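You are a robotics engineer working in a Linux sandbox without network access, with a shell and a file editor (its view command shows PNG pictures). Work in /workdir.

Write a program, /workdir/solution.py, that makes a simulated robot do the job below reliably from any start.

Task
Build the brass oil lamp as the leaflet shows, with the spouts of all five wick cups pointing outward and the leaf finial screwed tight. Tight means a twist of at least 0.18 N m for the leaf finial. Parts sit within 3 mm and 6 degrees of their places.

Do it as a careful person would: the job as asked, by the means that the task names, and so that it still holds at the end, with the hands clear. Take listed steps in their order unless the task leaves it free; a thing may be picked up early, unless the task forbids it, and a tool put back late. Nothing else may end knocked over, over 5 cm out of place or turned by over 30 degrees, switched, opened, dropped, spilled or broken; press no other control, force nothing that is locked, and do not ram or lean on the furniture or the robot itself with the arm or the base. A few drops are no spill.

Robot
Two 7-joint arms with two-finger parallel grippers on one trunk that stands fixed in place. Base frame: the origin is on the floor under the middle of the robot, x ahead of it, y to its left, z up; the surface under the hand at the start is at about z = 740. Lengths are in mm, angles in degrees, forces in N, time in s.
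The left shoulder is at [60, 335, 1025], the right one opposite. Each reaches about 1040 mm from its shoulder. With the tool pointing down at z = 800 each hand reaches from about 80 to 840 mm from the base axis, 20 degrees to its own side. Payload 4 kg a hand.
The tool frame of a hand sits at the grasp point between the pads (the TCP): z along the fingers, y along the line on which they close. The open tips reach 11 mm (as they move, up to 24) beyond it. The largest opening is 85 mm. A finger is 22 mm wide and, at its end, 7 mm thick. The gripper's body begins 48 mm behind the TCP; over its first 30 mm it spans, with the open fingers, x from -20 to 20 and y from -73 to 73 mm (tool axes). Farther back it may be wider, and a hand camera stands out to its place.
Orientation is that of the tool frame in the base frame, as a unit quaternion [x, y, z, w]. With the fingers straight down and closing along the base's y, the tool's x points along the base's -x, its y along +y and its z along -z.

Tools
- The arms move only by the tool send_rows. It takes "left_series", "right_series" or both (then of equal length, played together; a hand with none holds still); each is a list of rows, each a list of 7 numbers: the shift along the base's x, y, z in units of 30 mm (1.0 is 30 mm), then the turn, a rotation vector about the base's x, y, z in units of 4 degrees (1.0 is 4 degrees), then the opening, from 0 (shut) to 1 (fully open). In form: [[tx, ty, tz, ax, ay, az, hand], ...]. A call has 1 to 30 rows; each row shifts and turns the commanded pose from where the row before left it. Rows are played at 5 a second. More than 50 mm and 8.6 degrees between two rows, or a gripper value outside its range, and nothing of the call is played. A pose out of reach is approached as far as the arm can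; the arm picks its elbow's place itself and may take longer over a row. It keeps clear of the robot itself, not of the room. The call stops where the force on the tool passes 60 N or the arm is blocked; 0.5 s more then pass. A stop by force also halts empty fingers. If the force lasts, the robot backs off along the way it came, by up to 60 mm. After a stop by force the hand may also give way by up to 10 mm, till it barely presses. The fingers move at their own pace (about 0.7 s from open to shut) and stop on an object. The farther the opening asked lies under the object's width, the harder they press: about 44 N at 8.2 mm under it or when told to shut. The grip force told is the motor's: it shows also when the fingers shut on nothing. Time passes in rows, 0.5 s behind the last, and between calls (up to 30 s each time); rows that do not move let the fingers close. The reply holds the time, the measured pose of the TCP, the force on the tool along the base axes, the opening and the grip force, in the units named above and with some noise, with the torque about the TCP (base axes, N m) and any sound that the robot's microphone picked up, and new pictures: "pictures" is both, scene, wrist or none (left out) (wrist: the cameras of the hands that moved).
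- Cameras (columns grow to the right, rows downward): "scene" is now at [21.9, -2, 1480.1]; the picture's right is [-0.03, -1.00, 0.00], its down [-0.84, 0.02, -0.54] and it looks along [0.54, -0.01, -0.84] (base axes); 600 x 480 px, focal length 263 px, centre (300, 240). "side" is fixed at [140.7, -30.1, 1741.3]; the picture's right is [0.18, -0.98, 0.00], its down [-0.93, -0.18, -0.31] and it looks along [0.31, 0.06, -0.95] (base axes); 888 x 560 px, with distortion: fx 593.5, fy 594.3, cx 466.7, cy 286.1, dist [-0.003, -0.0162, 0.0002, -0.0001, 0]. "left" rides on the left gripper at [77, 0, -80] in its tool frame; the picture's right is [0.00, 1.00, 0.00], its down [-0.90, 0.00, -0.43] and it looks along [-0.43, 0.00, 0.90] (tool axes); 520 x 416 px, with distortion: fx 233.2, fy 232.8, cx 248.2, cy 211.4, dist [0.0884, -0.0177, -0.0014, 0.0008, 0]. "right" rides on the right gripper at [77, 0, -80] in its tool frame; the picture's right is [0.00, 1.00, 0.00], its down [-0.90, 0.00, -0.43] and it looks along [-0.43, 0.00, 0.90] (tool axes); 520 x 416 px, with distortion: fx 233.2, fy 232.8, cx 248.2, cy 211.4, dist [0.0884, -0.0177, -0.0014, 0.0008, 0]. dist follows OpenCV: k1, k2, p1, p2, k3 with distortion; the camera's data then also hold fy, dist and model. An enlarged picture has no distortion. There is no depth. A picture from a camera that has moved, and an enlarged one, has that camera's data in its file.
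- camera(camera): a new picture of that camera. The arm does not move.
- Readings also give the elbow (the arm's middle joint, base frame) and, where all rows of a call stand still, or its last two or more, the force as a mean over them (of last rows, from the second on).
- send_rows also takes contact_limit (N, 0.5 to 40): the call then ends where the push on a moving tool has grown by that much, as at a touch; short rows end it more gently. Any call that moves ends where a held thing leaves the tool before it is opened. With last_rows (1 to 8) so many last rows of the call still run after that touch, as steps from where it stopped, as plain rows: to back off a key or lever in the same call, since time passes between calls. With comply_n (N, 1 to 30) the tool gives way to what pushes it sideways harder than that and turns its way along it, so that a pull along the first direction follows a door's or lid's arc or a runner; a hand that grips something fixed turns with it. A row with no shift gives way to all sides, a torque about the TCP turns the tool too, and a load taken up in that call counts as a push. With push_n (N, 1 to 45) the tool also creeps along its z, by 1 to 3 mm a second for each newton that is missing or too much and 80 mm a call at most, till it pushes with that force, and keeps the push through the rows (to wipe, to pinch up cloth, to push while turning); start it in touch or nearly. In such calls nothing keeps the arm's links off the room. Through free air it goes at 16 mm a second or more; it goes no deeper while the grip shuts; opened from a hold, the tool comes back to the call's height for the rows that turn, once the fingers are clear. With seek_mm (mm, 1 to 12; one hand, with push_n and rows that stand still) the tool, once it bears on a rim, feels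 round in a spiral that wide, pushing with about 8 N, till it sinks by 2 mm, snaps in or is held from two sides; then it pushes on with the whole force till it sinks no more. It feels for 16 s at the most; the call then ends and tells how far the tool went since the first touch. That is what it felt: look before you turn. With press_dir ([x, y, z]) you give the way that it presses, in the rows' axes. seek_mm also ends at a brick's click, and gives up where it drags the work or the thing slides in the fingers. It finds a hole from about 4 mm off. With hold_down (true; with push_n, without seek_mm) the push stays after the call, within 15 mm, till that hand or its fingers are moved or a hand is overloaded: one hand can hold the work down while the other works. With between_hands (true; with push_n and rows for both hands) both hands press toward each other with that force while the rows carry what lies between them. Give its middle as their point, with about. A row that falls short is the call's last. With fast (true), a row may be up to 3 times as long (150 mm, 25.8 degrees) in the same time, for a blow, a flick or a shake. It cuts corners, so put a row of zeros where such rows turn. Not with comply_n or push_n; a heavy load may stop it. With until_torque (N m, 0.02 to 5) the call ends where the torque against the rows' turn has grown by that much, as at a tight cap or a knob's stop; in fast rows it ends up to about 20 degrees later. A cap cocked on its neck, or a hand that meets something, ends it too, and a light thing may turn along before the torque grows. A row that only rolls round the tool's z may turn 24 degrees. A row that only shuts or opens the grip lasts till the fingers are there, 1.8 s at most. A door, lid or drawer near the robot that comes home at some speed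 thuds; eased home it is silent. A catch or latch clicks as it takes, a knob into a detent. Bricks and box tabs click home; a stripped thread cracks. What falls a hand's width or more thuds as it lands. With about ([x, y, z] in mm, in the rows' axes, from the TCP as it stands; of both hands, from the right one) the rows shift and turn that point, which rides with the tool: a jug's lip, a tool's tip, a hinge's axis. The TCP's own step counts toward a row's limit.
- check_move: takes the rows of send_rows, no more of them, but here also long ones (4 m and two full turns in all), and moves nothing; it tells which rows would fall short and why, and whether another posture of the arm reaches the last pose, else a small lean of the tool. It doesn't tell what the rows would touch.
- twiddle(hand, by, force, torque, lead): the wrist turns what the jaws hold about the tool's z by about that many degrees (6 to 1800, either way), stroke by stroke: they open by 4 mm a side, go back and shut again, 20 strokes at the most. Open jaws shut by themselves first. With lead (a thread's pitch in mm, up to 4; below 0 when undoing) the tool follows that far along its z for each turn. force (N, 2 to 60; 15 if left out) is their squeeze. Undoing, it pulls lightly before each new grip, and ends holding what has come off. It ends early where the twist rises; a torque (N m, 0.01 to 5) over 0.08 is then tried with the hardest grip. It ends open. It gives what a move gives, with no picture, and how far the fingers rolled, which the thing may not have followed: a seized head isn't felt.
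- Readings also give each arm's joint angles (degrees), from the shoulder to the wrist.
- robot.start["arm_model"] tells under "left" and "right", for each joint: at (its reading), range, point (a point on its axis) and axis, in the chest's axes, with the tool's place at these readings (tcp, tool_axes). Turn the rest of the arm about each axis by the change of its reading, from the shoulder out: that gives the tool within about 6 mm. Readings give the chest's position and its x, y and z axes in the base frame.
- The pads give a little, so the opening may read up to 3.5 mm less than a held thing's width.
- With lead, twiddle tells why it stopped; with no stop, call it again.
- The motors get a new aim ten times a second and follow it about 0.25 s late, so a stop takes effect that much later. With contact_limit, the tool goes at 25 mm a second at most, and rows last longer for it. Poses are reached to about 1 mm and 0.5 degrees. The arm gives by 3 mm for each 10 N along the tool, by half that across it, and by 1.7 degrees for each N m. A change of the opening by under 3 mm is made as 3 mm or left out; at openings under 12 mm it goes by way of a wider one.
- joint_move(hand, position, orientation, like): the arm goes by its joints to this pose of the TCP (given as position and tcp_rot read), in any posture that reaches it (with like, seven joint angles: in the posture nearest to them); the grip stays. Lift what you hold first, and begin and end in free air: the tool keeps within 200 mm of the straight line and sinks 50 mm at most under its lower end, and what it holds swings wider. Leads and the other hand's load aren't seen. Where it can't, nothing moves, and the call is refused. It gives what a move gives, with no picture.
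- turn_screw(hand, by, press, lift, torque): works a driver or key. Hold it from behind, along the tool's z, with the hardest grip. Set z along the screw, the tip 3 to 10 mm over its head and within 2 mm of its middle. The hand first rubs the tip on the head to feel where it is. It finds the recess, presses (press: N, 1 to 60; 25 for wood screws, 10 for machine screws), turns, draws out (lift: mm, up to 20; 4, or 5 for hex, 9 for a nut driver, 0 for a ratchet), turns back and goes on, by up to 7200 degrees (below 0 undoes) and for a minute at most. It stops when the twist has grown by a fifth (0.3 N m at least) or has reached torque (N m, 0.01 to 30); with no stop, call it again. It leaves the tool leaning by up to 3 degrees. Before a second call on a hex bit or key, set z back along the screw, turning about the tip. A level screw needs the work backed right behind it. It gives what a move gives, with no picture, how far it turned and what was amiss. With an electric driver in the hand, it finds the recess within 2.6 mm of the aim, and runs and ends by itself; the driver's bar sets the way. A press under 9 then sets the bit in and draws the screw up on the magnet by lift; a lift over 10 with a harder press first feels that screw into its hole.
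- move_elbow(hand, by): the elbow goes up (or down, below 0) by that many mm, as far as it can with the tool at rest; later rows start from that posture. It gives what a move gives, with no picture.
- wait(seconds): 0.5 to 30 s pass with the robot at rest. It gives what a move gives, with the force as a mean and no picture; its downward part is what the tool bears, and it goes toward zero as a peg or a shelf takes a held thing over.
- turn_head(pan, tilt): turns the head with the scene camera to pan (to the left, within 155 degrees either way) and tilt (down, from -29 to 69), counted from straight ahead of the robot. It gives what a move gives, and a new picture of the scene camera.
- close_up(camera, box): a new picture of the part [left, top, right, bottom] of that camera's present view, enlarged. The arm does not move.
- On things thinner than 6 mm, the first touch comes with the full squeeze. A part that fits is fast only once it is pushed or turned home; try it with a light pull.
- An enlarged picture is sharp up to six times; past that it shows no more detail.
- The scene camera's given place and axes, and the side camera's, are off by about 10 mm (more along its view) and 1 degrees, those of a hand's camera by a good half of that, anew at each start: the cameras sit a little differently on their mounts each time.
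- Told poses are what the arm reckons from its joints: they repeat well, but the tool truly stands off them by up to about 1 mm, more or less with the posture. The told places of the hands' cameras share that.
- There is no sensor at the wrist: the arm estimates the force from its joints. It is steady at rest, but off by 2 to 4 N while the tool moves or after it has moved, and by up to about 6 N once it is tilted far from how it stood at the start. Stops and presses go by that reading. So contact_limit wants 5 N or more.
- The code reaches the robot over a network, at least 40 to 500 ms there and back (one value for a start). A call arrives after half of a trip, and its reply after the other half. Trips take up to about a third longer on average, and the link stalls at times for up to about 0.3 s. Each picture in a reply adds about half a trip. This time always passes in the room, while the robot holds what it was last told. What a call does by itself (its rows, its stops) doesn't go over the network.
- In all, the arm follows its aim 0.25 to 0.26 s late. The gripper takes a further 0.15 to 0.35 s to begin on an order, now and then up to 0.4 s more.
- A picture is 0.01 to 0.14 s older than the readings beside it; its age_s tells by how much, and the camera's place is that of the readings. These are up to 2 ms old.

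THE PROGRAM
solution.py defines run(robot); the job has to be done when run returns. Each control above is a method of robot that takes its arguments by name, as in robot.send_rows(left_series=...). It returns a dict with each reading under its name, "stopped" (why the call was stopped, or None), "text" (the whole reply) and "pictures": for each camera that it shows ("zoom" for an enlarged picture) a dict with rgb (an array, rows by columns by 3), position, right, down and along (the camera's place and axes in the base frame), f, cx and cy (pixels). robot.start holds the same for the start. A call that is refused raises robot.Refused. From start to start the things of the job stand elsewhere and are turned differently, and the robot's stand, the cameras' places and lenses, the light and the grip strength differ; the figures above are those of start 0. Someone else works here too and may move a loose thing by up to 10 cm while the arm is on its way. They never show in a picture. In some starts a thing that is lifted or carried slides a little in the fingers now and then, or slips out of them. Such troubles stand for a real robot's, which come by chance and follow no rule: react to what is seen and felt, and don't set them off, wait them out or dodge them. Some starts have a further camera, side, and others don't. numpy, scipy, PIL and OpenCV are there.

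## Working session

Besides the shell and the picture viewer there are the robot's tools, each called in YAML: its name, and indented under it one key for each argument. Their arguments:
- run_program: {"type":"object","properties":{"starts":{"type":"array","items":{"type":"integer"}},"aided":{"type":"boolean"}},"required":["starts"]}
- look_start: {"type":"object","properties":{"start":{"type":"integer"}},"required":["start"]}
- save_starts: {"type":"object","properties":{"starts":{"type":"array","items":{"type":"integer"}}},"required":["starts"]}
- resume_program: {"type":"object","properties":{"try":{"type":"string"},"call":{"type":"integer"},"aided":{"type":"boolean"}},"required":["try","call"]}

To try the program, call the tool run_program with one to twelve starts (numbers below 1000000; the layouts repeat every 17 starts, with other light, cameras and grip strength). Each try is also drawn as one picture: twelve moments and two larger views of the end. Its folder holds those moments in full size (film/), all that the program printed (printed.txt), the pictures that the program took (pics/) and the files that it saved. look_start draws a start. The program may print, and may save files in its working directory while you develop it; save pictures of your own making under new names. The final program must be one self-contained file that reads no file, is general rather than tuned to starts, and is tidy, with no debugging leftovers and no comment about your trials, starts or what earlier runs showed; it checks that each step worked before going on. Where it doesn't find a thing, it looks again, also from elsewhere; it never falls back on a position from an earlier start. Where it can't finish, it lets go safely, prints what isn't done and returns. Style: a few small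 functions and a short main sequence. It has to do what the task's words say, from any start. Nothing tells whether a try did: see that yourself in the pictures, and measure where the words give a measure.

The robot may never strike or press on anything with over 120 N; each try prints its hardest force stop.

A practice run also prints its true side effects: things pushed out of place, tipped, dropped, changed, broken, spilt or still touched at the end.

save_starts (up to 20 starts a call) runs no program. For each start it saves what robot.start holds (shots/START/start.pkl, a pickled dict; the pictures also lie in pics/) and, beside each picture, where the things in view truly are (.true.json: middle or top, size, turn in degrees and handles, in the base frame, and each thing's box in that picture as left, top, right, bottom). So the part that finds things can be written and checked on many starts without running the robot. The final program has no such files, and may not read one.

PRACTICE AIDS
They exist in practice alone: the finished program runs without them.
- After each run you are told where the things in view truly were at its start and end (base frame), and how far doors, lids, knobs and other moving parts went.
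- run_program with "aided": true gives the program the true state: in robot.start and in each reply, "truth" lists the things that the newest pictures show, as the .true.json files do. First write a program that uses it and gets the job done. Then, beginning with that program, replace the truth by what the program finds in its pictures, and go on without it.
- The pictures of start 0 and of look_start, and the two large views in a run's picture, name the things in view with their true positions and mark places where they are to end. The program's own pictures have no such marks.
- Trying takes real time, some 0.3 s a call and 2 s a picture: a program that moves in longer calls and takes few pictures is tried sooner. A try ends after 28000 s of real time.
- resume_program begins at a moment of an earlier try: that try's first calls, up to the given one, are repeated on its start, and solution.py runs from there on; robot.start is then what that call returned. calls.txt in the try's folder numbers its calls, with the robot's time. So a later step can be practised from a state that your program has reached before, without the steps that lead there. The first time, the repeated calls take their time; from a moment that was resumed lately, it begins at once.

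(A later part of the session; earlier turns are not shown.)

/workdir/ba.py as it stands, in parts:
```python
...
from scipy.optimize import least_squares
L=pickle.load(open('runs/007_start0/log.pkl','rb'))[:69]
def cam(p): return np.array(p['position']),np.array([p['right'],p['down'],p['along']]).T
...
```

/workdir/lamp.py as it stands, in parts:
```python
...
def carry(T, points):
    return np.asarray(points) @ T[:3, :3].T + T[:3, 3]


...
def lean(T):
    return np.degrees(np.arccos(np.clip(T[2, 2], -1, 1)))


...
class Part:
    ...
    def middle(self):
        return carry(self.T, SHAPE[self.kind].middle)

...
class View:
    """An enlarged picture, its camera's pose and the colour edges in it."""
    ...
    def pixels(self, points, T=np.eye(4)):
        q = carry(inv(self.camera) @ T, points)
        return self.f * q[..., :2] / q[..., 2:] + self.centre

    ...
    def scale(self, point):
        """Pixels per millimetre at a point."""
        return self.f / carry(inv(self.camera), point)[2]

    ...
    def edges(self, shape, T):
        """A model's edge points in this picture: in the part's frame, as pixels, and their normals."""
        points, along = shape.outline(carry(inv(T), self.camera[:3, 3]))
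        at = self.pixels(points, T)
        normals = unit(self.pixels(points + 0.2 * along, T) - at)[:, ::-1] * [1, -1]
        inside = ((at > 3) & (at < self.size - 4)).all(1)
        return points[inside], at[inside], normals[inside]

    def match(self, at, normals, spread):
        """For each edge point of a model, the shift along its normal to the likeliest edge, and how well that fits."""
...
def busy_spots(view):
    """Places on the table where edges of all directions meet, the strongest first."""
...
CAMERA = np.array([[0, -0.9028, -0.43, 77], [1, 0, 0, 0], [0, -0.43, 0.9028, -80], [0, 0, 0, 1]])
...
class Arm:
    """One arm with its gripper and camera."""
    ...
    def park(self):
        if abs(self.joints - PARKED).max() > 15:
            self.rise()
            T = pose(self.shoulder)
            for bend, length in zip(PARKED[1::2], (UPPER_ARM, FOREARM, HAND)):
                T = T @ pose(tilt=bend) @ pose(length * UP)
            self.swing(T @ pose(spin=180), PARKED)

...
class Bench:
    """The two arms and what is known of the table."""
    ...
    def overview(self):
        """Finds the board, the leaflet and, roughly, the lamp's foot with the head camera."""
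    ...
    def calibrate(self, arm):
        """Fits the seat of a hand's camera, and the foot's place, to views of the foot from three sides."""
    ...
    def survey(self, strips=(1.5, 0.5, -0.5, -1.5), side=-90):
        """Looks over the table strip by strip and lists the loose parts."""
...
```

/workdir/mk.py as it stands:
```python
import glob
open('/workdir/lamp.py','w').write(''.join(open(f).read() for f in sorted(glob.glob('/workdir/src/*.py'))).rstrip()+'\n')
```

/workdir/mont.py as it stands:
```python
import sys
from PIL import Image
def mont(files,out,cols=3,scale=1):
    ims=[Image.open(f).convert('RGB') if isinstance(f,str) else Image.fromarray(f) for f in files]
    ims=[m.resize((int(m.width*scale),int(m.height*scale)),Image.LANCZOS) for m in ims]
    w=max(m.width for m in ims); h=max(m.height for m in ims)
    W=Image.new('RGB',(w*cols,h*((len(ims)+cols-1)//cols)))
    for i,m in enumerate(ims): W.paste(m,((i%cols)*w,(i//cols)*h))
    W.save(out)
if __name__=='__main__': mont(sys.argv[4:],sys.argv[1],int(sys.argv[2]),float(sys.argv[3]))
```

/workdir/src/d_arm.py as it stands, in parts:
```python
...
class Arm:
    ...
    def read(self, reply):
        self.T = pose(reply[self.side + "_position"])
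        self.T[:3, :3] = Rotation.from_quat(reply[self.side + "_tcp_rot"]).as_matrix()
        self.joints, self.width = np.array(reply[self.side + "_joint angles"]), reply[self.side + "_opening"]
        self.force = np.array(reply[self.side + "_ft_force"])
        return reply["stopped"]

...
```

View /workdir/start0/pics/000_scene.png

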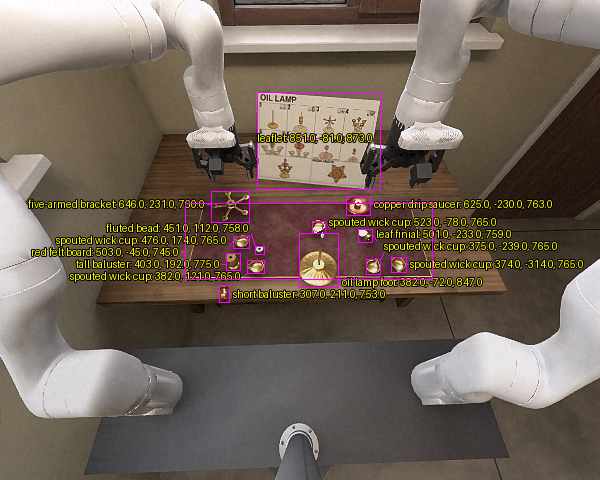

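```bash
cd /workdir; python3 mk.py; ls runs/007_start0 | head; ls runs/007_start0/pics | head -8; cat runs/007_start0/pics/*zoom*.json | head -c 900; echo; head -20 runs/008_start6/calls.txt; cat runs/008_start6/printed.txt | tail -20; python3 - <<'E'
import pickle
s=pickle.load(open('shots/0/start.pkl','rb'))
print(s.keys()); print({k:(v if k!='rgb' else v.shape) for k,v in s['pictures']['left'].items()})
for n in range(17):
    s=pickle.load(open(f'shots/{n}/start.pkl','rb'))
    print(n,list(s['pictures']),s['pictures']['left']['rgb'].shape,s['pictures']['left']['f'],s['pictures']['scene']['rgb'].shape,s['pictures']['scene']['f'],s['left_position'],s['right_position'],s['left_joint angles'],s['right_joint angles'])
E
```

```text
calls.txt
film
film.png
log.pkl
pics
printed.txt
solution.py
000_left.json
000_left.png
000_right.json
000_right.png
000_scene.json
000_scene.png
000_side.json
000_side.png
{"position": [351.8, 53.4, 951.0], "right": [-0.9385, 0.3455, 0.0034], "down": [0.2243, 0.6016, 0.7666], "along": [0.2628, 0.7202, -0.642], "f": 1243.5, "cx": 265.8, "cy": 428.6, "age_s": 0.074}{"position": [351.8, 53.4, 951.0], "right": [-0.9385, 0.3455, 0.0035], "down": [0.2243, 0.6016, 0.7667], "along": [0.2628, 0.7203, -0.642], "f": 246.3, "cx": 252.9, "cy": 211.0, "age_s": 0.078}{"position": [351.8, 53.4, 951.0], "right": [-0.9385, 0.3455, 0.0036], "down": [0.2244, 0.6015, 0.7667], "along": [0.2628, 0.7203, -0.642], "f": 482.5, "cx": 262.2, "cy": 290.6, "age_s": 0.071}{"position": [442.3, 214.4, 990.0], "right": [0.4959, -0.8684, 0.0047], "down": [-0.8054, -0.4578, 0.3764], "along": [-0.3246, -0.1905, -0.9264], "f": 1188.4, "cx": 265.0, "cy": 419.4, "age_s": 0.067}{"position": [442.2, 214.4, 990.0], "right": [0.4959, -0.8684, 0.0046], "down": [-0.8054, -0.4578, 0.3765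], "along": [-0
1 2.7 s turn_head
2 7.4 s turn_head
3 10.5 s turn_head
4 12.3 s move_elbow
5 23.3 s joint_move
6 24.7 s move_elbow
7 30.4 s joint_move
8 30.6 s camera
9 36.7 s joint_move
10 38.6 s send_rows
11 40.1 s send_rows
12 41.8 s wait
13 43.8 s send_rows
14 45.5 s wait
15 49.1 s send_rows
16 50.7 s wait
17 52.2 s send_rows
18 54.2 s send_rows
19 56.8 s send_rows
20 58.4 s send_rows
elbow l 12.3 [499.9, 212.8, 1021.2] [-180.1    0. ] F [0.2, 0.4, -2.0] T [-0.09, 0.07, -0.02] o 85.2 0.0 j [ -3  24 -27  84  11  75 156] None
[180. -22.  -0.  75. 180. 158.   0.]
park l 23.3 [269.2, 334.6, 1524.6] [ -0.1 -75. ] F [-0.5, 0.1, -2.9] T [-0.26, -0.51, 0.25] o 85.2 0.1 j [ 78 -32 -16  74  74 108 -46] None
elbow r 24.7 [440.0, -134.1, 1041.3] [1.8e+02 1.0e-01] F [-1.1, -1.5, -0.1] T [0.1, -0.2, -0.19] o 85.2 0.1 j [ 10  19 -24  86   8  76 145] None
[-180.  -22.    0.   75. -180.  158.   -0.]
park r 30.4 [269.0, -335.3, 1523.8] [  0.2 -75. ] F [1.9, -1.1, -2.4] T [-0.02, -0.2, -0.02] o 85.2 0.0 j [-88 -30  17  76 -82 116  50] None
 l 36.7 [351.8, 130.9, 1050.1] [-89.8   0.3] F [-0.8, 0.0, -2.0] T [0.01, -0.2, 0.03] o 85.2 0.1 j [38  7  4 98  0 75 56] None
held l 41.8 [351.9, 130.9, 924.7] [-89.8   0.1] F [-2.0, 0.1, -1.9] T [0.09, -0.01, 0.05] o 7.6 29.8 j [ 33  15  -2 114   0  52  55] None
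up l 45.5 [351.9, 131.2, 984.9] [-89.8   0.2] F [-1.1, -0.5, -17.6] T [0.07, -0.16, -0.12] o 7.6 29.4 j [ 32  10  -2 107   1  63  55] None
up l 50.7 [500.6, 159.8, 984.5] [-89.8   0.2] F [-1.0, -1.7, -18.2] T [0.2, -0.05, -0.02] o 7.6 29.2 j [23 25  3 86 -1 69 70] None
STOP stopped in row 6 (left hand): the force on the tool changed by as much as was asked; the commanded pose now lies on the row's line, as far along as the tool got
down l 54.2 [500.4, 159.7, 926.0] [-89.8   0.2] F [-0.4, -0.5, -14.6] T [0.11, -0.18, 0.08] o 7.6 29.6 j [22 28  2 92 -1 60 70] stopped in row 6 (left hand): the force on the tool changed by as much as was asked; the commanded pose now lies on the row's line, as far along as the tool got
0.0
right_joint angles: [-88.3, -30.2, 17.3, 75.7, -81.5, 116.0, 49.5]
right_elbow: [47.9, -120.0, 1389.0]
left joints allow a turn about the tool's z of: [150.0, -290.0]
chest position: [-0.0, -0.0, 1024.7]
chest axes: [[1.0, 0.0, 0.0], [0.0, 1.0, 0.0], [0.0, 0.0, 1.0]]
head pan, tilt: [10.0, 55.1]
dict_keys(['stopped', 'text', 't', 'left_position', 'left_tcp_rot', 'left_ft_force', 'left_wrist_torque', 'left_opening', 'left_gripper_force', 'left_joint angles', 'left_elbow', 'right_position', 'right_tcp_rot', 'right_ft_force', 'right_wrist_torque', 'right_opening', 'right_gripper_force', 'right_joint angles', 'right_elbow', 'chest position', 'chest axes', 'head pan, tilt', 'pictures', 'arm_model'])
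{'position': array([ 443.9,  154.9, 1094.6]), 'right': array([-6.e-04,  1.e+00, -4.e-04]), 'down': array([9.028e-01, 6.000e-04, 4.300e-01]), 'along': array([ 4.300e-01, -1.000e-04, -9.028e-01]), 'f': 233.2, 'cx': 248.2, 'cy': 211.4, 'fy': 232.8, 'dist': array([ 0.0884, -0.0177, -0.0014,  0.0008,  0.    ]), 'model': 'radial', 'age_s': 0.068, 'rgb': (416, 520, 3)}
0 ['scene', 'right', 'left', 'side'] (416, 520, 3) 233.2 (480, 600, 3) 262.9 [520.6, 155.1, 1014.6] [409.5, -209.3, 1089.5] [-0.5, 30.9, -36.0, 76.7, 18.0, 78.0, 144.7] [-21.9, 13.2, -51.4, 88.6, 10.4, 83.1, 150.1]
1 ['scene', 'right', 'left', 'side'] (416, 520, 3) 233.2 (480, 600, 3) 223.7 [422.2, 184.0, 1078.3] [410.5, -207.9, 1101.4] [3.2, 12.4, -23.5, 87.6, 5.0, 80.9, 152.9] [-29.6, 17.2, -65.3, 86.3, 15.6, 86.4, 144.2]
2 ['scene', 'right', 'left', 'side'] (416, 520, 3) 233.2 (480, 600, 3) 284.2 [481.1, 251.5, 1026.3] [448.5, -102.5, 1033.2] [-14.7, 21.4, -35.6, 88.1, 12.5, 74.6, 157.7] [8.2, 23.6, -33.0, 83.2, 12.9, 77.0, 138.1]
3 ['scene', 'right', 'left', 'side'] (416, 520, 3) 233.2 (480, 600, 3) 242.8 [413.4, 200.3, 1087.2] [440.6, -131.1, 1101.9] [-10.0, 11.9, -37.3, 88.1, 7.2, 82.5, 152.4] [6.0, 18.6, -31.2, 76.5, 9.5, 87.4, 143.7]
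4 ['scene', 'right', 'left', 'side'] (416, 520, 3) 233.2 (480, 600, 3) 223.5 [529.0, 262.8, 1006.3] [442.6, -124.4, 1086.6] [-22.6, 33.5, -52.5, 81.5, 26.6, 78.0, 149.3] [5.9, 19.8, -32.5, 78.1, 10.5, 85.1, 142.2]
5 ['scene', 'right', 'left', 'side'] (416, 520, 3) 233.2 (480, 600, 3) 227.8 [469.6, 273.8, 1058.8] [438.4, -138.6, 1086.4] [-33.4, 25.4, -62.4, 85.8, 22.6, 82.4, 150.3] [3.0, 18.5, -33.7, 80.1, 10.2, 84.4, 143.7]
6 ['scene', 'right', 'left', 'side'] (416, 520, 3) 233.2 (480, 600, 3) 290.2 [500.1, 212.9, 1021.3] [440.1, -134.1, 1041.1] [-15.9, 29.0, -49.3, 83.3, 22.1, 77.7, 145.6] [-0.1, 21.4, -39.2, 86.2, 13.7, 77.3, 139.9]
7 ['scene', 'right', 'left', 'side'] (416, 520, 3) 233.2 (480, 600, 3) 251.1 [528.7, 337.1, 998.3] [527.6, -129.2, 1021.0] [31.1, 29.5, 51.3, 86.1, -23.4, 75.6, -157.6] [3.4, 32.8, -35.4, 72.3, 18.6, 80.4, 142.5]
8 ['scene', 'right', 'left', 'side'] (416, 520, 3) 233.2 (480, 600, 3) 242.2 [485.3, 244.3, 1014.4] [435.0, -149.1, 1076.3] [-16.6, 23.9, -40.8, 88.6, 16.0, 73.5, 153.7] [-3.5, 18.9, -41.0, 83.0, 12.3, 82.7, 142.4]
9 ['scene', 'right', 'left', 'side'] (416, 520, 3) 233.2 (480, 600, 3) 292.3 [484.3, 246.5, 998.2] [525.4, -136.4, 1009.5] [-15.8, 24.1, -38.8, 90.9, 15.7, 70.6, 154.1] [2.0, 32.8, -36.1, 74.8, 19.1, 78.4, 142.5]
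10 ['scene', 'right', 'left', 'side'] (416, 520, 3) 233.2 (480, 600, 3) 243.1 [466.6, 278.4, 1048.6] [451.0, -90.7, 1103.7] [135.9, -46.0, 81.0, 90.9, 45.5, 95.8, 127.2] [17.7, 21.6, -21.6, 70.7, 7.8, 89.2, 142.0]
11 ['scene', 'right', 'left', 'side'] (416, 520, 3) 233.2 (480, 600, 3) 225.1 [419.7, 345.1, 1102.6] [454.3, -65.5, 1095.9] [-58.4, 34.3, -97.1, 87.6, 34.2, 95.9, 143.9] [21.4, 24.0, -20.4, 68.4, 8.1, 89.1, 139.8]
12 ['scene', 'right', 'left', 'side'] (416, 520, 3) 233.2 (480, 600, 3) 241.0 [493.4, 227.6, 1036.7] [500.0, -211.3, 1017.5] [-9.2, 23.0, -33.3, 83.5, 12.7, 77.4, 155.1] [-17.4, 30.4, -52.6, 83.7, 24.2, 77.9, 143.6]
13 ['scene', 'right', 'left', 'side'] (416, 520, 3) 233.2 (480, 600, 3) 294.7 [442.6, 123.7, 1090.8] [459.9, -289.1, 1049.4] [12.7, 18.4, -22.5, 77.6, 6.9, 85.4, 145.4] [-43.2, 36.1, -84.6, 89.0, 35.8, 87.5, 138.1]
14 ['scene', 'right', 'left', 'side'] (416, 520, 3) 233.2 (480, 600, 3) 281.2 [409.9, 207.9, 1104.3] [430.3, -161.7, 1075.6] [-32.2, 19.7, -71.6, 85.7, 18.7, 88.0, 141.0] [-7.9, 18.2, -44.6, 84.7, 12.8, 82.3, 143.1]
15 ['scene', 'right', 'left', 'side'] (416, 520, 3) 233.2 (480, 600, 3) 271.3 [542.1, 36.5, 1094.2] [484.0, -467.2, 1079.1] [24.5, 38.1, -17.6, 44.7, 10.9, 98.3, 143.1] [20.5, 25.4, 61.5, 79.5, -22.1, 87.8, -140.6]
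16 ['scene', 'right', 'left', 'side'] (416, 520, 3) 233.2 (480, 600, 3) 254.6 [466.3, 279.2, 1068.8] [448.8, -100.3, 1092.2] [-33.0, 23.2, -59.3, 85.0, 19.9, 83.1, 153.4] [14.5, 21.0, -24.5, 74.0, 8.6, 86.8, 142.1]
```

```bash
cd /workdir; df -h . | tail -1; cat > harness.py <<'E'
"""dev only: logs calls"""
import pickle, time, traceback, numpy as np
NAMES={'copper drip saucer':'saucer','five-armed bracket':'bracket','fluted bead':'bead','leaf finial':'finial','oil lamp foot':'foot','short baluster':'short','spouted wick cup':'cup','tall baluster':'tall','leaflet':'leaflet','red felt board':'board'}
class Proxy:
    def __init__(s,robot):
        s._r=robot; s.start=robot.start; s.Refused=robot.Refused; s.calls=[]; s.last=robot.start; s.truth=[]; s._truth(robot.start)
    def _truth(s,r):
        for t in r.get('truth') or []:
            s.truth=[u for u in s.truth if not(u['name']==t['name'] and (t['name']!='spouted wick cup' or np.linalg.norm(np.subtract(u['centre'],t['centre']))<15))]+[t]
    def __getattr__(s,name):
        f=getattr(s._r,name)
        def call(**k):
            try: r=f(**k)
            except s.Refused as e:
                s.calls.append((name,k,None)); raise
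            s.calls.append((name,k,r)); s.last=r; s._truth(r); return r
        return call
def things(truth): return [(NAMES.get(t['name'],t['name']),np.array(t['centre'],float),t) for t in truth]
def compare(parts,truth,lamp):
    out=[]; used=set()
    for k,c,t in things(truth):
        if k in('leaflet','board','foot'): continue
        near=[p for p in parts if np.linalg.norm(p.middle[:2]-c[:2])<22]
        if not near: out.append(f'MISS {k} {c} t{t["tilt"]}'); continue
        for p in near:
            used.add(id(p))
            bad=p.kind!=k or abs(lamp.lean(p.T)-t['tilt'])>12
            out.append(('BAD ' if bad else '')+f'{k}/{t["tilt"]}:'+(f'{p.kind}/{lamp.lean(p.T):.0f}' if bad else '')+f'{p.score:.2f}')
    for p in parts:
        if id(p) not in used: out.append(f'FALSE {p.kind} {p.middle.round()} {p.score:.2f}')
    return ' '.join(out)
E
cat > solution.py <<'E'
import sys,time,pickle,traceback; sys.path.insert(0,'/workdir')
import importlib, lamp, harness
from lamp import *
def run(robot):
    robot=harness.Proxy(robot); log=[]
    b=Bench(robot); t0=time.time()
    look=Arm.look
    def spy(arm,point,radius):
        v=look(arm,point,radius); log.append(dict(side=arm.side,point=np.array(point),radius=radius,pic=robot.last['pictures']['zoom'],mount=arm.mount.copy(),T=arm.T.copy(),kind=None))
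        if radius==235:
            for k,c,t in harness.things(robot.truth):
                if k not in('leaflet','board','foot') and abs(carry(inv(b.board),c-point+b.board[:3,3])[1])<150:
                    look(arm,c,60); log.append(dict(side=arm.side,point=c,radius=60,pic=robot.last['pictures']['zoom'],mount=arm.mount.copy(),T=arm.T.copy(),kind=k,truth=t))
        return v
    Arm.look=spy
    try:
        for a in b.arms: a.park()
        print('parked',robot.last['t'],[a.joints.round() for a in b.arms])
        b.overview(); print('foot',b.foot.T[:2,3])
        for a in b.arms:
            b.calibrate(a); print(a.side,robot.last['t'],a.mount[:3,3].round(2),Rotation.from_matrix(a.mount[:3,:3]).as_rotvec(degrees=True).round(2),b.foot.T[:2,3].round(1))
        b.survey(); print('survey',robot.last['t'],round(time.time()-t0))
        print(harness.compare(b.parts,robot.truth,lamp))
    except Exception: print(traceback.format_exc()[-600:])
    finally:
        Arm.look=look
        pickle.dump(dict(log=log,truth=robot.truth,board=b.board,leaflet=b.leaflet,foot=b.foot.T if b.foot else None),open('log.pkl','wb'))
E
```

```text
/dev/vda        252G  1.6G   80G   2% /
```

run_program:
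  starts: [0,2]
  aided: true

```text
start 0: the program ran to its end; ended at 35 s after 11 calls; force stops 0; side effects: none; picture: runs/009_start0/film.png
truly, at the start (base frame, mm): oil lamp foot middle [382.0, -72.0, 847.0], turned 154.0 degrees; tall baluster middle [403.0, 192.0, 775.0], turned -131.0 degrees; five-armed bracket middle [646.0, 231.0, 760.0], turned -179.0 degrees; short baluster middle [307.0, 211.0, 753.0], turned -75.0 degrees; copper drip saucer middle [625.0, -230.0, 763.0], turned -6.0 degrees; fluted bead middle [451.0, 112.0, 758.0], turned 35.0 degrees; spouted wick cup middle [382.0, 121.0, 765.0], turned -176.0 degrees; spouted wick cup middle [523.0, -78.0, 765.0], turned -115.0 degrees; spouted wick cup middle [374.0, -314.0, 765.0], turned -102.0 degrees; spouted wick cup middle [375.0, -239.0, 765.0], turned 56.0 degrees; spouted wick cup middle [476.0, 174.0, 765.0], turned 160.0 degrees; leaf finial middle [501.0, -233.0, 759.0], turned 118.0 degrees; red felt board middle [503.0, -45.0, 745.0], turned -91.0 degrees; leaflet middle [851.0, -81.0, 873.0], turned -99.0 degrees
truly, at the end (base frame, mm): oil lamp foot middle [382.0, -72.0, 847.0], turned 154.0 degrees; tall baluster middle [403.0, 192.0, 775.0], turned -131.0 degrees; five-armed bracket middle [646.0, 231.0, 760.0], turned -179.0 degrees; short baluster middle [307.0, 211.0, 753.0], turned -75.0 degrees; copper drip saucer middle [625.0, -230.0, 763.0], turned -6.0 degrees; fluted bead middle [451.0, 112.0, 758.0], turned 35.0 degrees; spouted wick cup middle [382.0, 121.0, 765.0], turned -176.0 degrees; spouted wick cup middle [523.0, -78.0, 765.0], turned -115.0 degrees; spouted wick cup middle [374.0, -314.0, 765.0], turned -102.0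 degrees; spouted wick cup middle [375.0, -239.0, 765.0], turned 56.0 degrees; spouted wick cup middle [476.0, 174.0, 765.0], turned 160.0 degrees; leaf finial middle [501.0, -233.0, 759.0], turned 118.0 degrees; red felt board middle [503.0, -45.0, 745.0], turned -91.0 degrees
parked 17.5 [array([  0., -38.,   1., 100.,   0., 100.,   1.]), array([  0., -38.,   1., 100.,   1., 100.,   1.])]
foot [384. -64.]
Traceback (most recent call last):
  File "solution.py", line 21, in run
    b.calibrate(a); print(a.side,robot.last['t'],a.mount[:3,3].round(2),Rotation.from_matrix(a.mount[:3,:3]).as_rotvec(degrees=True).round(2),b.foot.T[:2,3].round(1))
                                 ~~~~~~~~~~^^^^^
KeyError: 't'

start 2: the program ran to its end; ended at 34 s after 10 calls; force stops 0; side effects: none; picture: runs/009_start2/film.png
truly, at the start (base frame, mm): oil lamp foot middle [364.0, -9.0, 847.0], turned -86.0 degrees; tall baluster middle [453.0, 306.0, 775.0], turned -152.0 degrees; five-armed bracket middle [643.0, 327.0, 760.0], turned -109.0 degrees; short baluster middle [494.0, 484.0, 753.0], turned 7.0 degrees; copper drip saucer middle [526.0, 69.0, 763.0], turned -38.0 degrees; fluted bead middle [428.0, 489.0, 748.0], turned -17.0 degrees; spouted wick cup middle [631.0, 127.0, 765.0], turned -120.0 degrees; spouted wick cup middle [672.0, -37.0, 755.0], turned 131.0 degrees; spouted wick cup middle [462.0, -176.0, 765.0], turned -151.0 degrees; spouted wick cup middle [605.0, -315.0, 755.0], turned -178.0 degrees; spouted wick cup middle [377.0, 379.0, 765.0], turned -175.0 degrees; leaf finial middle [452.0, -318.0, 753.0], turned -177.0 degrees; red felt board middle [505.0, 75.0, 745.0], turned -90.0 degrees
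truly, at the end (base frame, mm): oil lamp foot middle [364.0, -9.0, 847.0], turned -86.0 degrees; tall baluster middle [453.0, 306.0, 775.0], turned -152.0 degrees; five-armed bracket middle [643.0, 327.0, 760.0], turned -109.0 degrees; short baluster middle [494.0, 484.0, 753.0], turned 7.0 degrees; copper drip saucer middle [526.0, 69.0, 763.0], turned -38.0 degrees; fluted bead middle [428.0, 489.0, 748.0], turned -17.0 degrees; spouted wick cup middle [631.0, 127.0, 765.0], turned -120.0 degrees; spouted wick cup middle [672.0, -37.0, 755.0], turned 131.0 degrees; spouted wick cup middle [462.0, -176.0, 765.0], turned -151.0 degrees; spouted wick cup middle [605.0, -315.0, 755.0], turned -178.0 degrees; spouted wick cup middle [377.0, 379.0, 765.0], turned -175.0 degrees; leaf finial middle [452.0, -318.0, 753.0], turned -177.0 degrees; red felt board middle [505.0, 75.0, 745.0], turned -90.0 degrees
parked 16.5 [array([  0., -38.,   1., 100.,   1., 100.,   1.]), array([  0., -38.,   1., 100.,   0., 100.,   1.])]
foot [350.   0.]
Traceback (most recent call last):
  File "solution.py", line 21, in run
    b.calibrate(a); print(a.side,robot.last['t'],a.mount[:3,3].round(2),Rotation.from_matrix(a.mount[:3,:3]).as_rotvec(degrees=True).round(2),b.foot.T[:2,3].round(1))
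                                 ~~~~~~~~~~^^^^^
KeyError: 't'
```

```bash
cd /workdir; python3 - <<'E'
s=open('harness.py').read()
s=s.replace("s.calls.append((name,k,r)); s.last=r; s._truth(r); return r","s.calls.append((name,k,r)); s.last=r; s.t=r.get('t',s.t); s._truth(r); return r").replace("s.truth=[]; s._truth","s.truth=[]; s.t=0; s._truth")
open('harness.py','w').write(s)
s=open('solution.py').read().replace("robot.last['t']","robot.t")
open('solution.py','w').write(s)
E
```

```text
(no output)
```

run_program:
  starts: [0,2]
  aided: true

```text
start 0: the program ran to its end; ended at 172 s after 99 calls; force stops 0; side effects: none; picture: runs/010_start0/film.png
truly, at the start (base frame, mm): oil lamp foot middle [382.0, -72.0, 847.0], turned 154.0 degrees; tall baluster middle [403.0, 192.0, 775.0], turned -131.0 degrees; five-armed bracket middle [646.0, 231.0, 760.0], turned -179.0 degrees; short baluster middle [307.0, 211.0, 753.0], turned -75.0 degrees; copper drip saucer middle [625.0, -230.0, 763.0], turned -6.0 degrees; fluted bead middle [451.0, 112.0, 758.0], turned 35.0 degrees; spouted wick cup middle [382.0, 121.0, 765.0], turned -176.0 degrees; spouted wick cup middle [523.0, -78.0, 765.0], turned -115.0 degrees; spouted wick cup middle [374.0, -314.0, 765.0], turned -102.0 degrees; spouted wick cup middle [375.0, -239.0, 765.0], turned 56.0 degrees; spouted wick cup middle [476.0, 174.0, 765.0], turned 160.0 degrees; leaf finial middle [501.0, -233.0, 759.0], turned 118.0 degrees; red felt board middle [503.0, -45.0, 745.0], turned -91.0 degrees; leaflet middle [851.0, -81.0, 873.0], turned -99.0 degrees
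truly, at the end (base frame, mm): oil lamp foot middle [382.0, -72.0, 847.0], turned 154.0 degrees; tall baluster middle [403.0, 192.0, 775.0], turned -131.0 degrees; five-armed bracket middle [646.0, 231.0, 760.0], turned -179.0 degrees; short baluster middle [307.0, 211.0, 753.0], turned -75.0 degrees; copper drip saucer middle [625.0, -230.0, 763.0], turned -6.0 degrees; fluted bead middle [451.0, 112.0, 758.0], turned 35.0 degrees; spouted wick cup middle [382.0, 121.0, 765.0], turned -176.0 degrees; spouted wick cup middle [523.0, -78.0, 765.0], turned -115.0 degrees; spouted wick cup middle [374.0, -314.0, 765.0], turned -102.0 degrees; spouted wick cup middle [375.0, -239.0, 765.0], turned 56.0 degrees; spouted wick cup middle [476.0, 174.0, 765.0], turned 160.0 degrees; leaf finial middle [501.0, -233.0, 759.0], turned 118.0 degrees
parked 17.5 [array([  0., -38.,   1., 100.,   1., 100.,   1.]), array([  0., -38.,   1., 100.,   0., 100.,   1.])]
foot [384. -64.]
left 34.9 [ 0.22  4.85 -7.02] [-0.1  -0.66 -0.35] [381.9 -72.6]
right 53.9 [ 1.61 -2.1  -6.11] [0.34 0.3  0.43] [381.8 -71.9]
survey 141.9 186
tall/0:0.68 bracket/0:0.45 short/92:0.71 saucer/0:0.72 bead/0:0.81 cup/0:0.86 cup/0:0.88 BAD cup/0:bead/920.54 cup/0:0.81 BAD cup/0:cup/610.65 cup/0:0.85 finial/103:0.65 FALSE bead [386. -21. 765.] 0.42 FALSE bead [426. -51. 765.] 0.45 FALSE bead [289.  37. 754.] 0.61 FALSE bead [289. -53. 754.] 0.62 FALSE bead [281.  39. 753.] 0.61 FALSE cup [282. -83. 756.] 0.45 FALSE cup [284. -89. 752.] 0.43 FALSE cup [ 322. -149.  756.] 0.53 FALSE cup [ 323. -212.  758.] 0.55 FALSE bead [ 734. -266.  754.] 0.64 FALSE cup [ 367. -392.  767.] 0.51 FALSE cup [ 524. -400.  767.] 0.57

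start 2: the program ran to its end; ended at 173 s after 100 calls; force stops 0; side effects: none; picture: runs/010_start2/film.png
truly, at the start (base frame, mm): oil lamp foot middle [364.0, -9.0, 847.0], turned -86.0 degrees; tall baluster middle [453.0, 306.0, 775.0], turned -152.0 degrees; five-armed bracket middle [643.0, 327.0, 760.0], turned -109.0 degrees; short baluster middle [494.0, 484.0, 753.0], turned 7.0 degrees; copper drip saucer middle [526.0, 69.0, 763.0], turned -38.0 degrees; fluted bead middle [428.0, 489.0, 748.0], turned -17.0 degrees; spouted wick cup middle [631.0, 127.0, 765.0], turned -120.0 degrees; spouted wick cup middle [672.0, -37.0, 755.0], turned 131.0 degrees; spouted wick cup middle [462.0, -176.0, 765.0], turned -151.0 degrees; spouted wick cup middle [605.0, -315.0, 755.0], turned -178.0 degrees; spouted wick cup middle [377.0, 379.0, 765.0], turned -175.0 degrees; leaf finial middle [452.0, -318.0, 753.0], turned -177.0 degrees; red felt board middle [505.0, 75.0, 745.0], turned -90.0 degrees
truly, at the end (base frame, mm): oil lamp foot middle [364.0, -9.0, 847.0], turned -86.0 degrees; tall baluster middle [453.0, 306.0, 775.0], turned -152.0 degrees; five-armed bracket middle [643.0, 327.0, 760.0], turned -109.0 degrees; short baluster middle [494.0, 484.0, 753.0], turned 7.0 degrees; copper drip saucer middle [526.0, 69.0, 763.0], turned -38.0 degrees; fluted bead middle [428.0, 489.0, 748.0], turned -17.0 degrees; spouted wick cup middle [631.0, 127.0, 765.0], turned -120.0 degrees; spouted wick cup middle [672.0, -37.0, 755.0], turned 131.0 degrees; spouted wick cup middle [462.0, -176.0, 765.0], turned -151.0 degrees; spouted wick cup middle [605.0, -315.0, 755.0], turned -178.0 degrees; spouted wick cup middle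 [377.0, 379.0, 765.0], turned -175.0 degrees; leaf finial middle [452.0, -318.0, 753.0], turned -177.0 degrees
parked 16.5 [array([  0., -38.,   1., 100.,   1., 100.,   1.]), array([  0., -38.,   1., 100.,   0., 100.,   1.])]
foot [350.   0.]
left 33.1 [-0.57 -3.26  7.56] [ 0.7  -0.17 -0.78] [364.   -8.6]
right 52.8 [-4.06  1.76  7.03] [ 0.38 -0.   -0.28] [364.8  -8.3]
Traceback (most recent call last):
  File "solution.py", line 22, in run
    b.survey(); print('survey',robot.t,round(time.time()-t0))
    ~~~~~~~~^^
  File "/workdir/lamp.py", line 662, in survey
    self.find_leaflet(views)
    ~~~~~~~~~~~~~~~~~^^^^^^^
  File "/workdir/lamp.py", line 583, in find_leaflet
    cells = largest_patch((blue > 0.68 * red) & (blue > 1.6 * wood) & (beyond > 10) & (beyond < 300), 8000)
  File "/workdir/lamp.py", line 549, in largest_patch
    raise Trouble("the board or the leaflet does not show")
lamp.Trouble: the board or the leaflet does not show
```

```bash
cd /workdir; cat > load.py <<'E'
import pickle,glob,numpy as np
from lamp import *
import harness
from mont import mont
def load(d): return pickle.load(open(d+'/log.pkl','rb'))
def view(e): return View(e['pic'],e['mount'])
def overlay(view,items,flip=True,up=1):
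    im=np.clip(view.rgb,0,255).astype(np.uint8)
    if up!=1: im=cv2.resize(im,None,fx=up,fy=up,interpolation=cv2.INTER_CUBIC)
    for shape,T in items:
        p,at,n=view.edges(shape,T)
        if not len(p): continue
        s,w=view.match(at,n,max(1.2,.3*view.scale(carry(T,shape.middle))))
        for a,ww in zip(at,w): cv2.circle(im,tuple(np.int32(((a+.5)*up-.5)*8)),8,(0,255,0) if ww>.4 else (0,80,255),-1,shift=3)
    return im[::-1,::-1].copy() if flip else im
E
python3 - <<'E'
from load import *
ims=[]
for d in('runs/010_start0','runs/010_start2'):
    L=load(d)
    for e in L['log']:
        if e['radius']==235:
            v=view(e); im=e['pic']['rgb'].copy()
            for s in busy_spots(v): cv2.circle(im,tuple(np.int32(v.pixels(s))),4,(0,255,0),1)
            ims.append(im)
mont(ims,'pics/m.png',4,0.9)
E
```

```text
(no output)
```

View /workdir/pics/m.png

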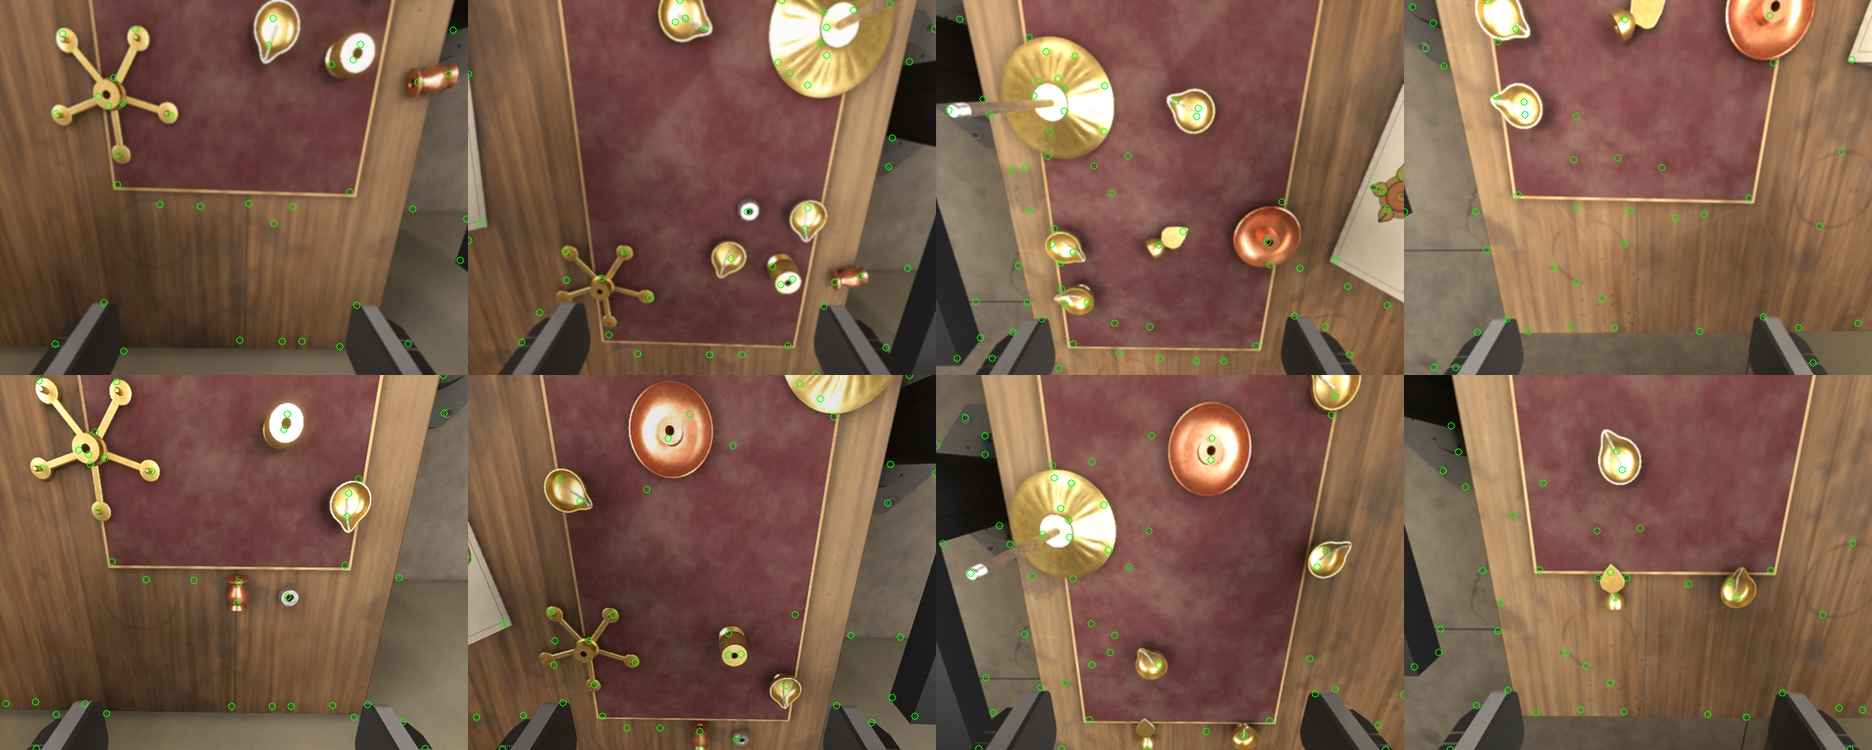

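```bash
cd /workdir; cat > solution.py <<'E'
import sys,time,pickle,traceback; sys.path.insert(0,'/workdir')
import importlib, lamp, harness
from lamp import *
def run(robot):
    robot=harness.Proxy(robot); log=[]
    b=Bench(robot); t0=time.time()
    look=Arm.look
    def spy(arm,point,radius):
        v=look(arm,point,radius); log.append(dict(side=arm.side,point=np.array(point),radius=radius,pic=robot.last['pictures']['zoom'],mount=arm.mount.copy(),T=arm.T.copy(),kind=None))
        if radius==235:
            c=np.array([point+b.board[:3,:3]@[x,y,z] for x in(-290,290) for y in(-175,175) for z in(0,40)])
            q=carry(inv(arm.T@CAMERA@arm.mount),c); at=q[:,:2]/q[:,2:]; at=at*(1+.08*(at**2).sum(1))[:,None]*233+[248,211]
            lo,hi=np.maximum(at.min(0),0),np.minimum(at.max(0),[520,416]); w=np.array([520,416])/5; n=np.ceil((hi-lo)/(w*.93)).astype(int); tiles=[]
            for x in np.linspace(lo[0],hi[0]-w[0],n[0]):
                for y in np.linspace(lo[1],hi[1]-w[1],n[1]):
                    tiles.append(robot.close_up(camera=arm.side,box=[float(v) for v in(x,y,x+w[0],y+w[1])])['pictures']['zoom'])
            log[-1]['tiles']=tiles
        return v
    Arm.look=spy; bs=lamp.busy_spots; lamp.busy_spots=lambda v:[]
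    try:
        for a in b.arms: a.park()
        b.overview(); print('foot',b.foot.T[:2,3])
        for a in b.arms:
            b.calibrate(a); print(a.side,robot.t,a.mount[:3,3].round(2),Rotation.from_matrix(a.mount[:3,:3]).as_rotvec(degrees=True).round(2),b.foot.T[:2,3].round(1))
        b.find_leaflet=lambda v:0
        b.survey(); print('survey',robot.t,round(time.time()-t0))
    except Exception: print(traceback.format_exc()[-300:])
    finally:
        Arm.look=look; lamp.busy_spots=bs
        scene=[c[2]['pictures']['zoom'] for c in robot.calls if c[0]=='close_up' and c[1]['camera']=='scene']
        pickle.dump(dict(log=log,truth=robot.truth,board=b.board,leaflet=b.leaflet,scene=scene,foot=b.foot.T if b.foot else None),open('log.pkl','wb'))
E
```

```text
(no output)
```

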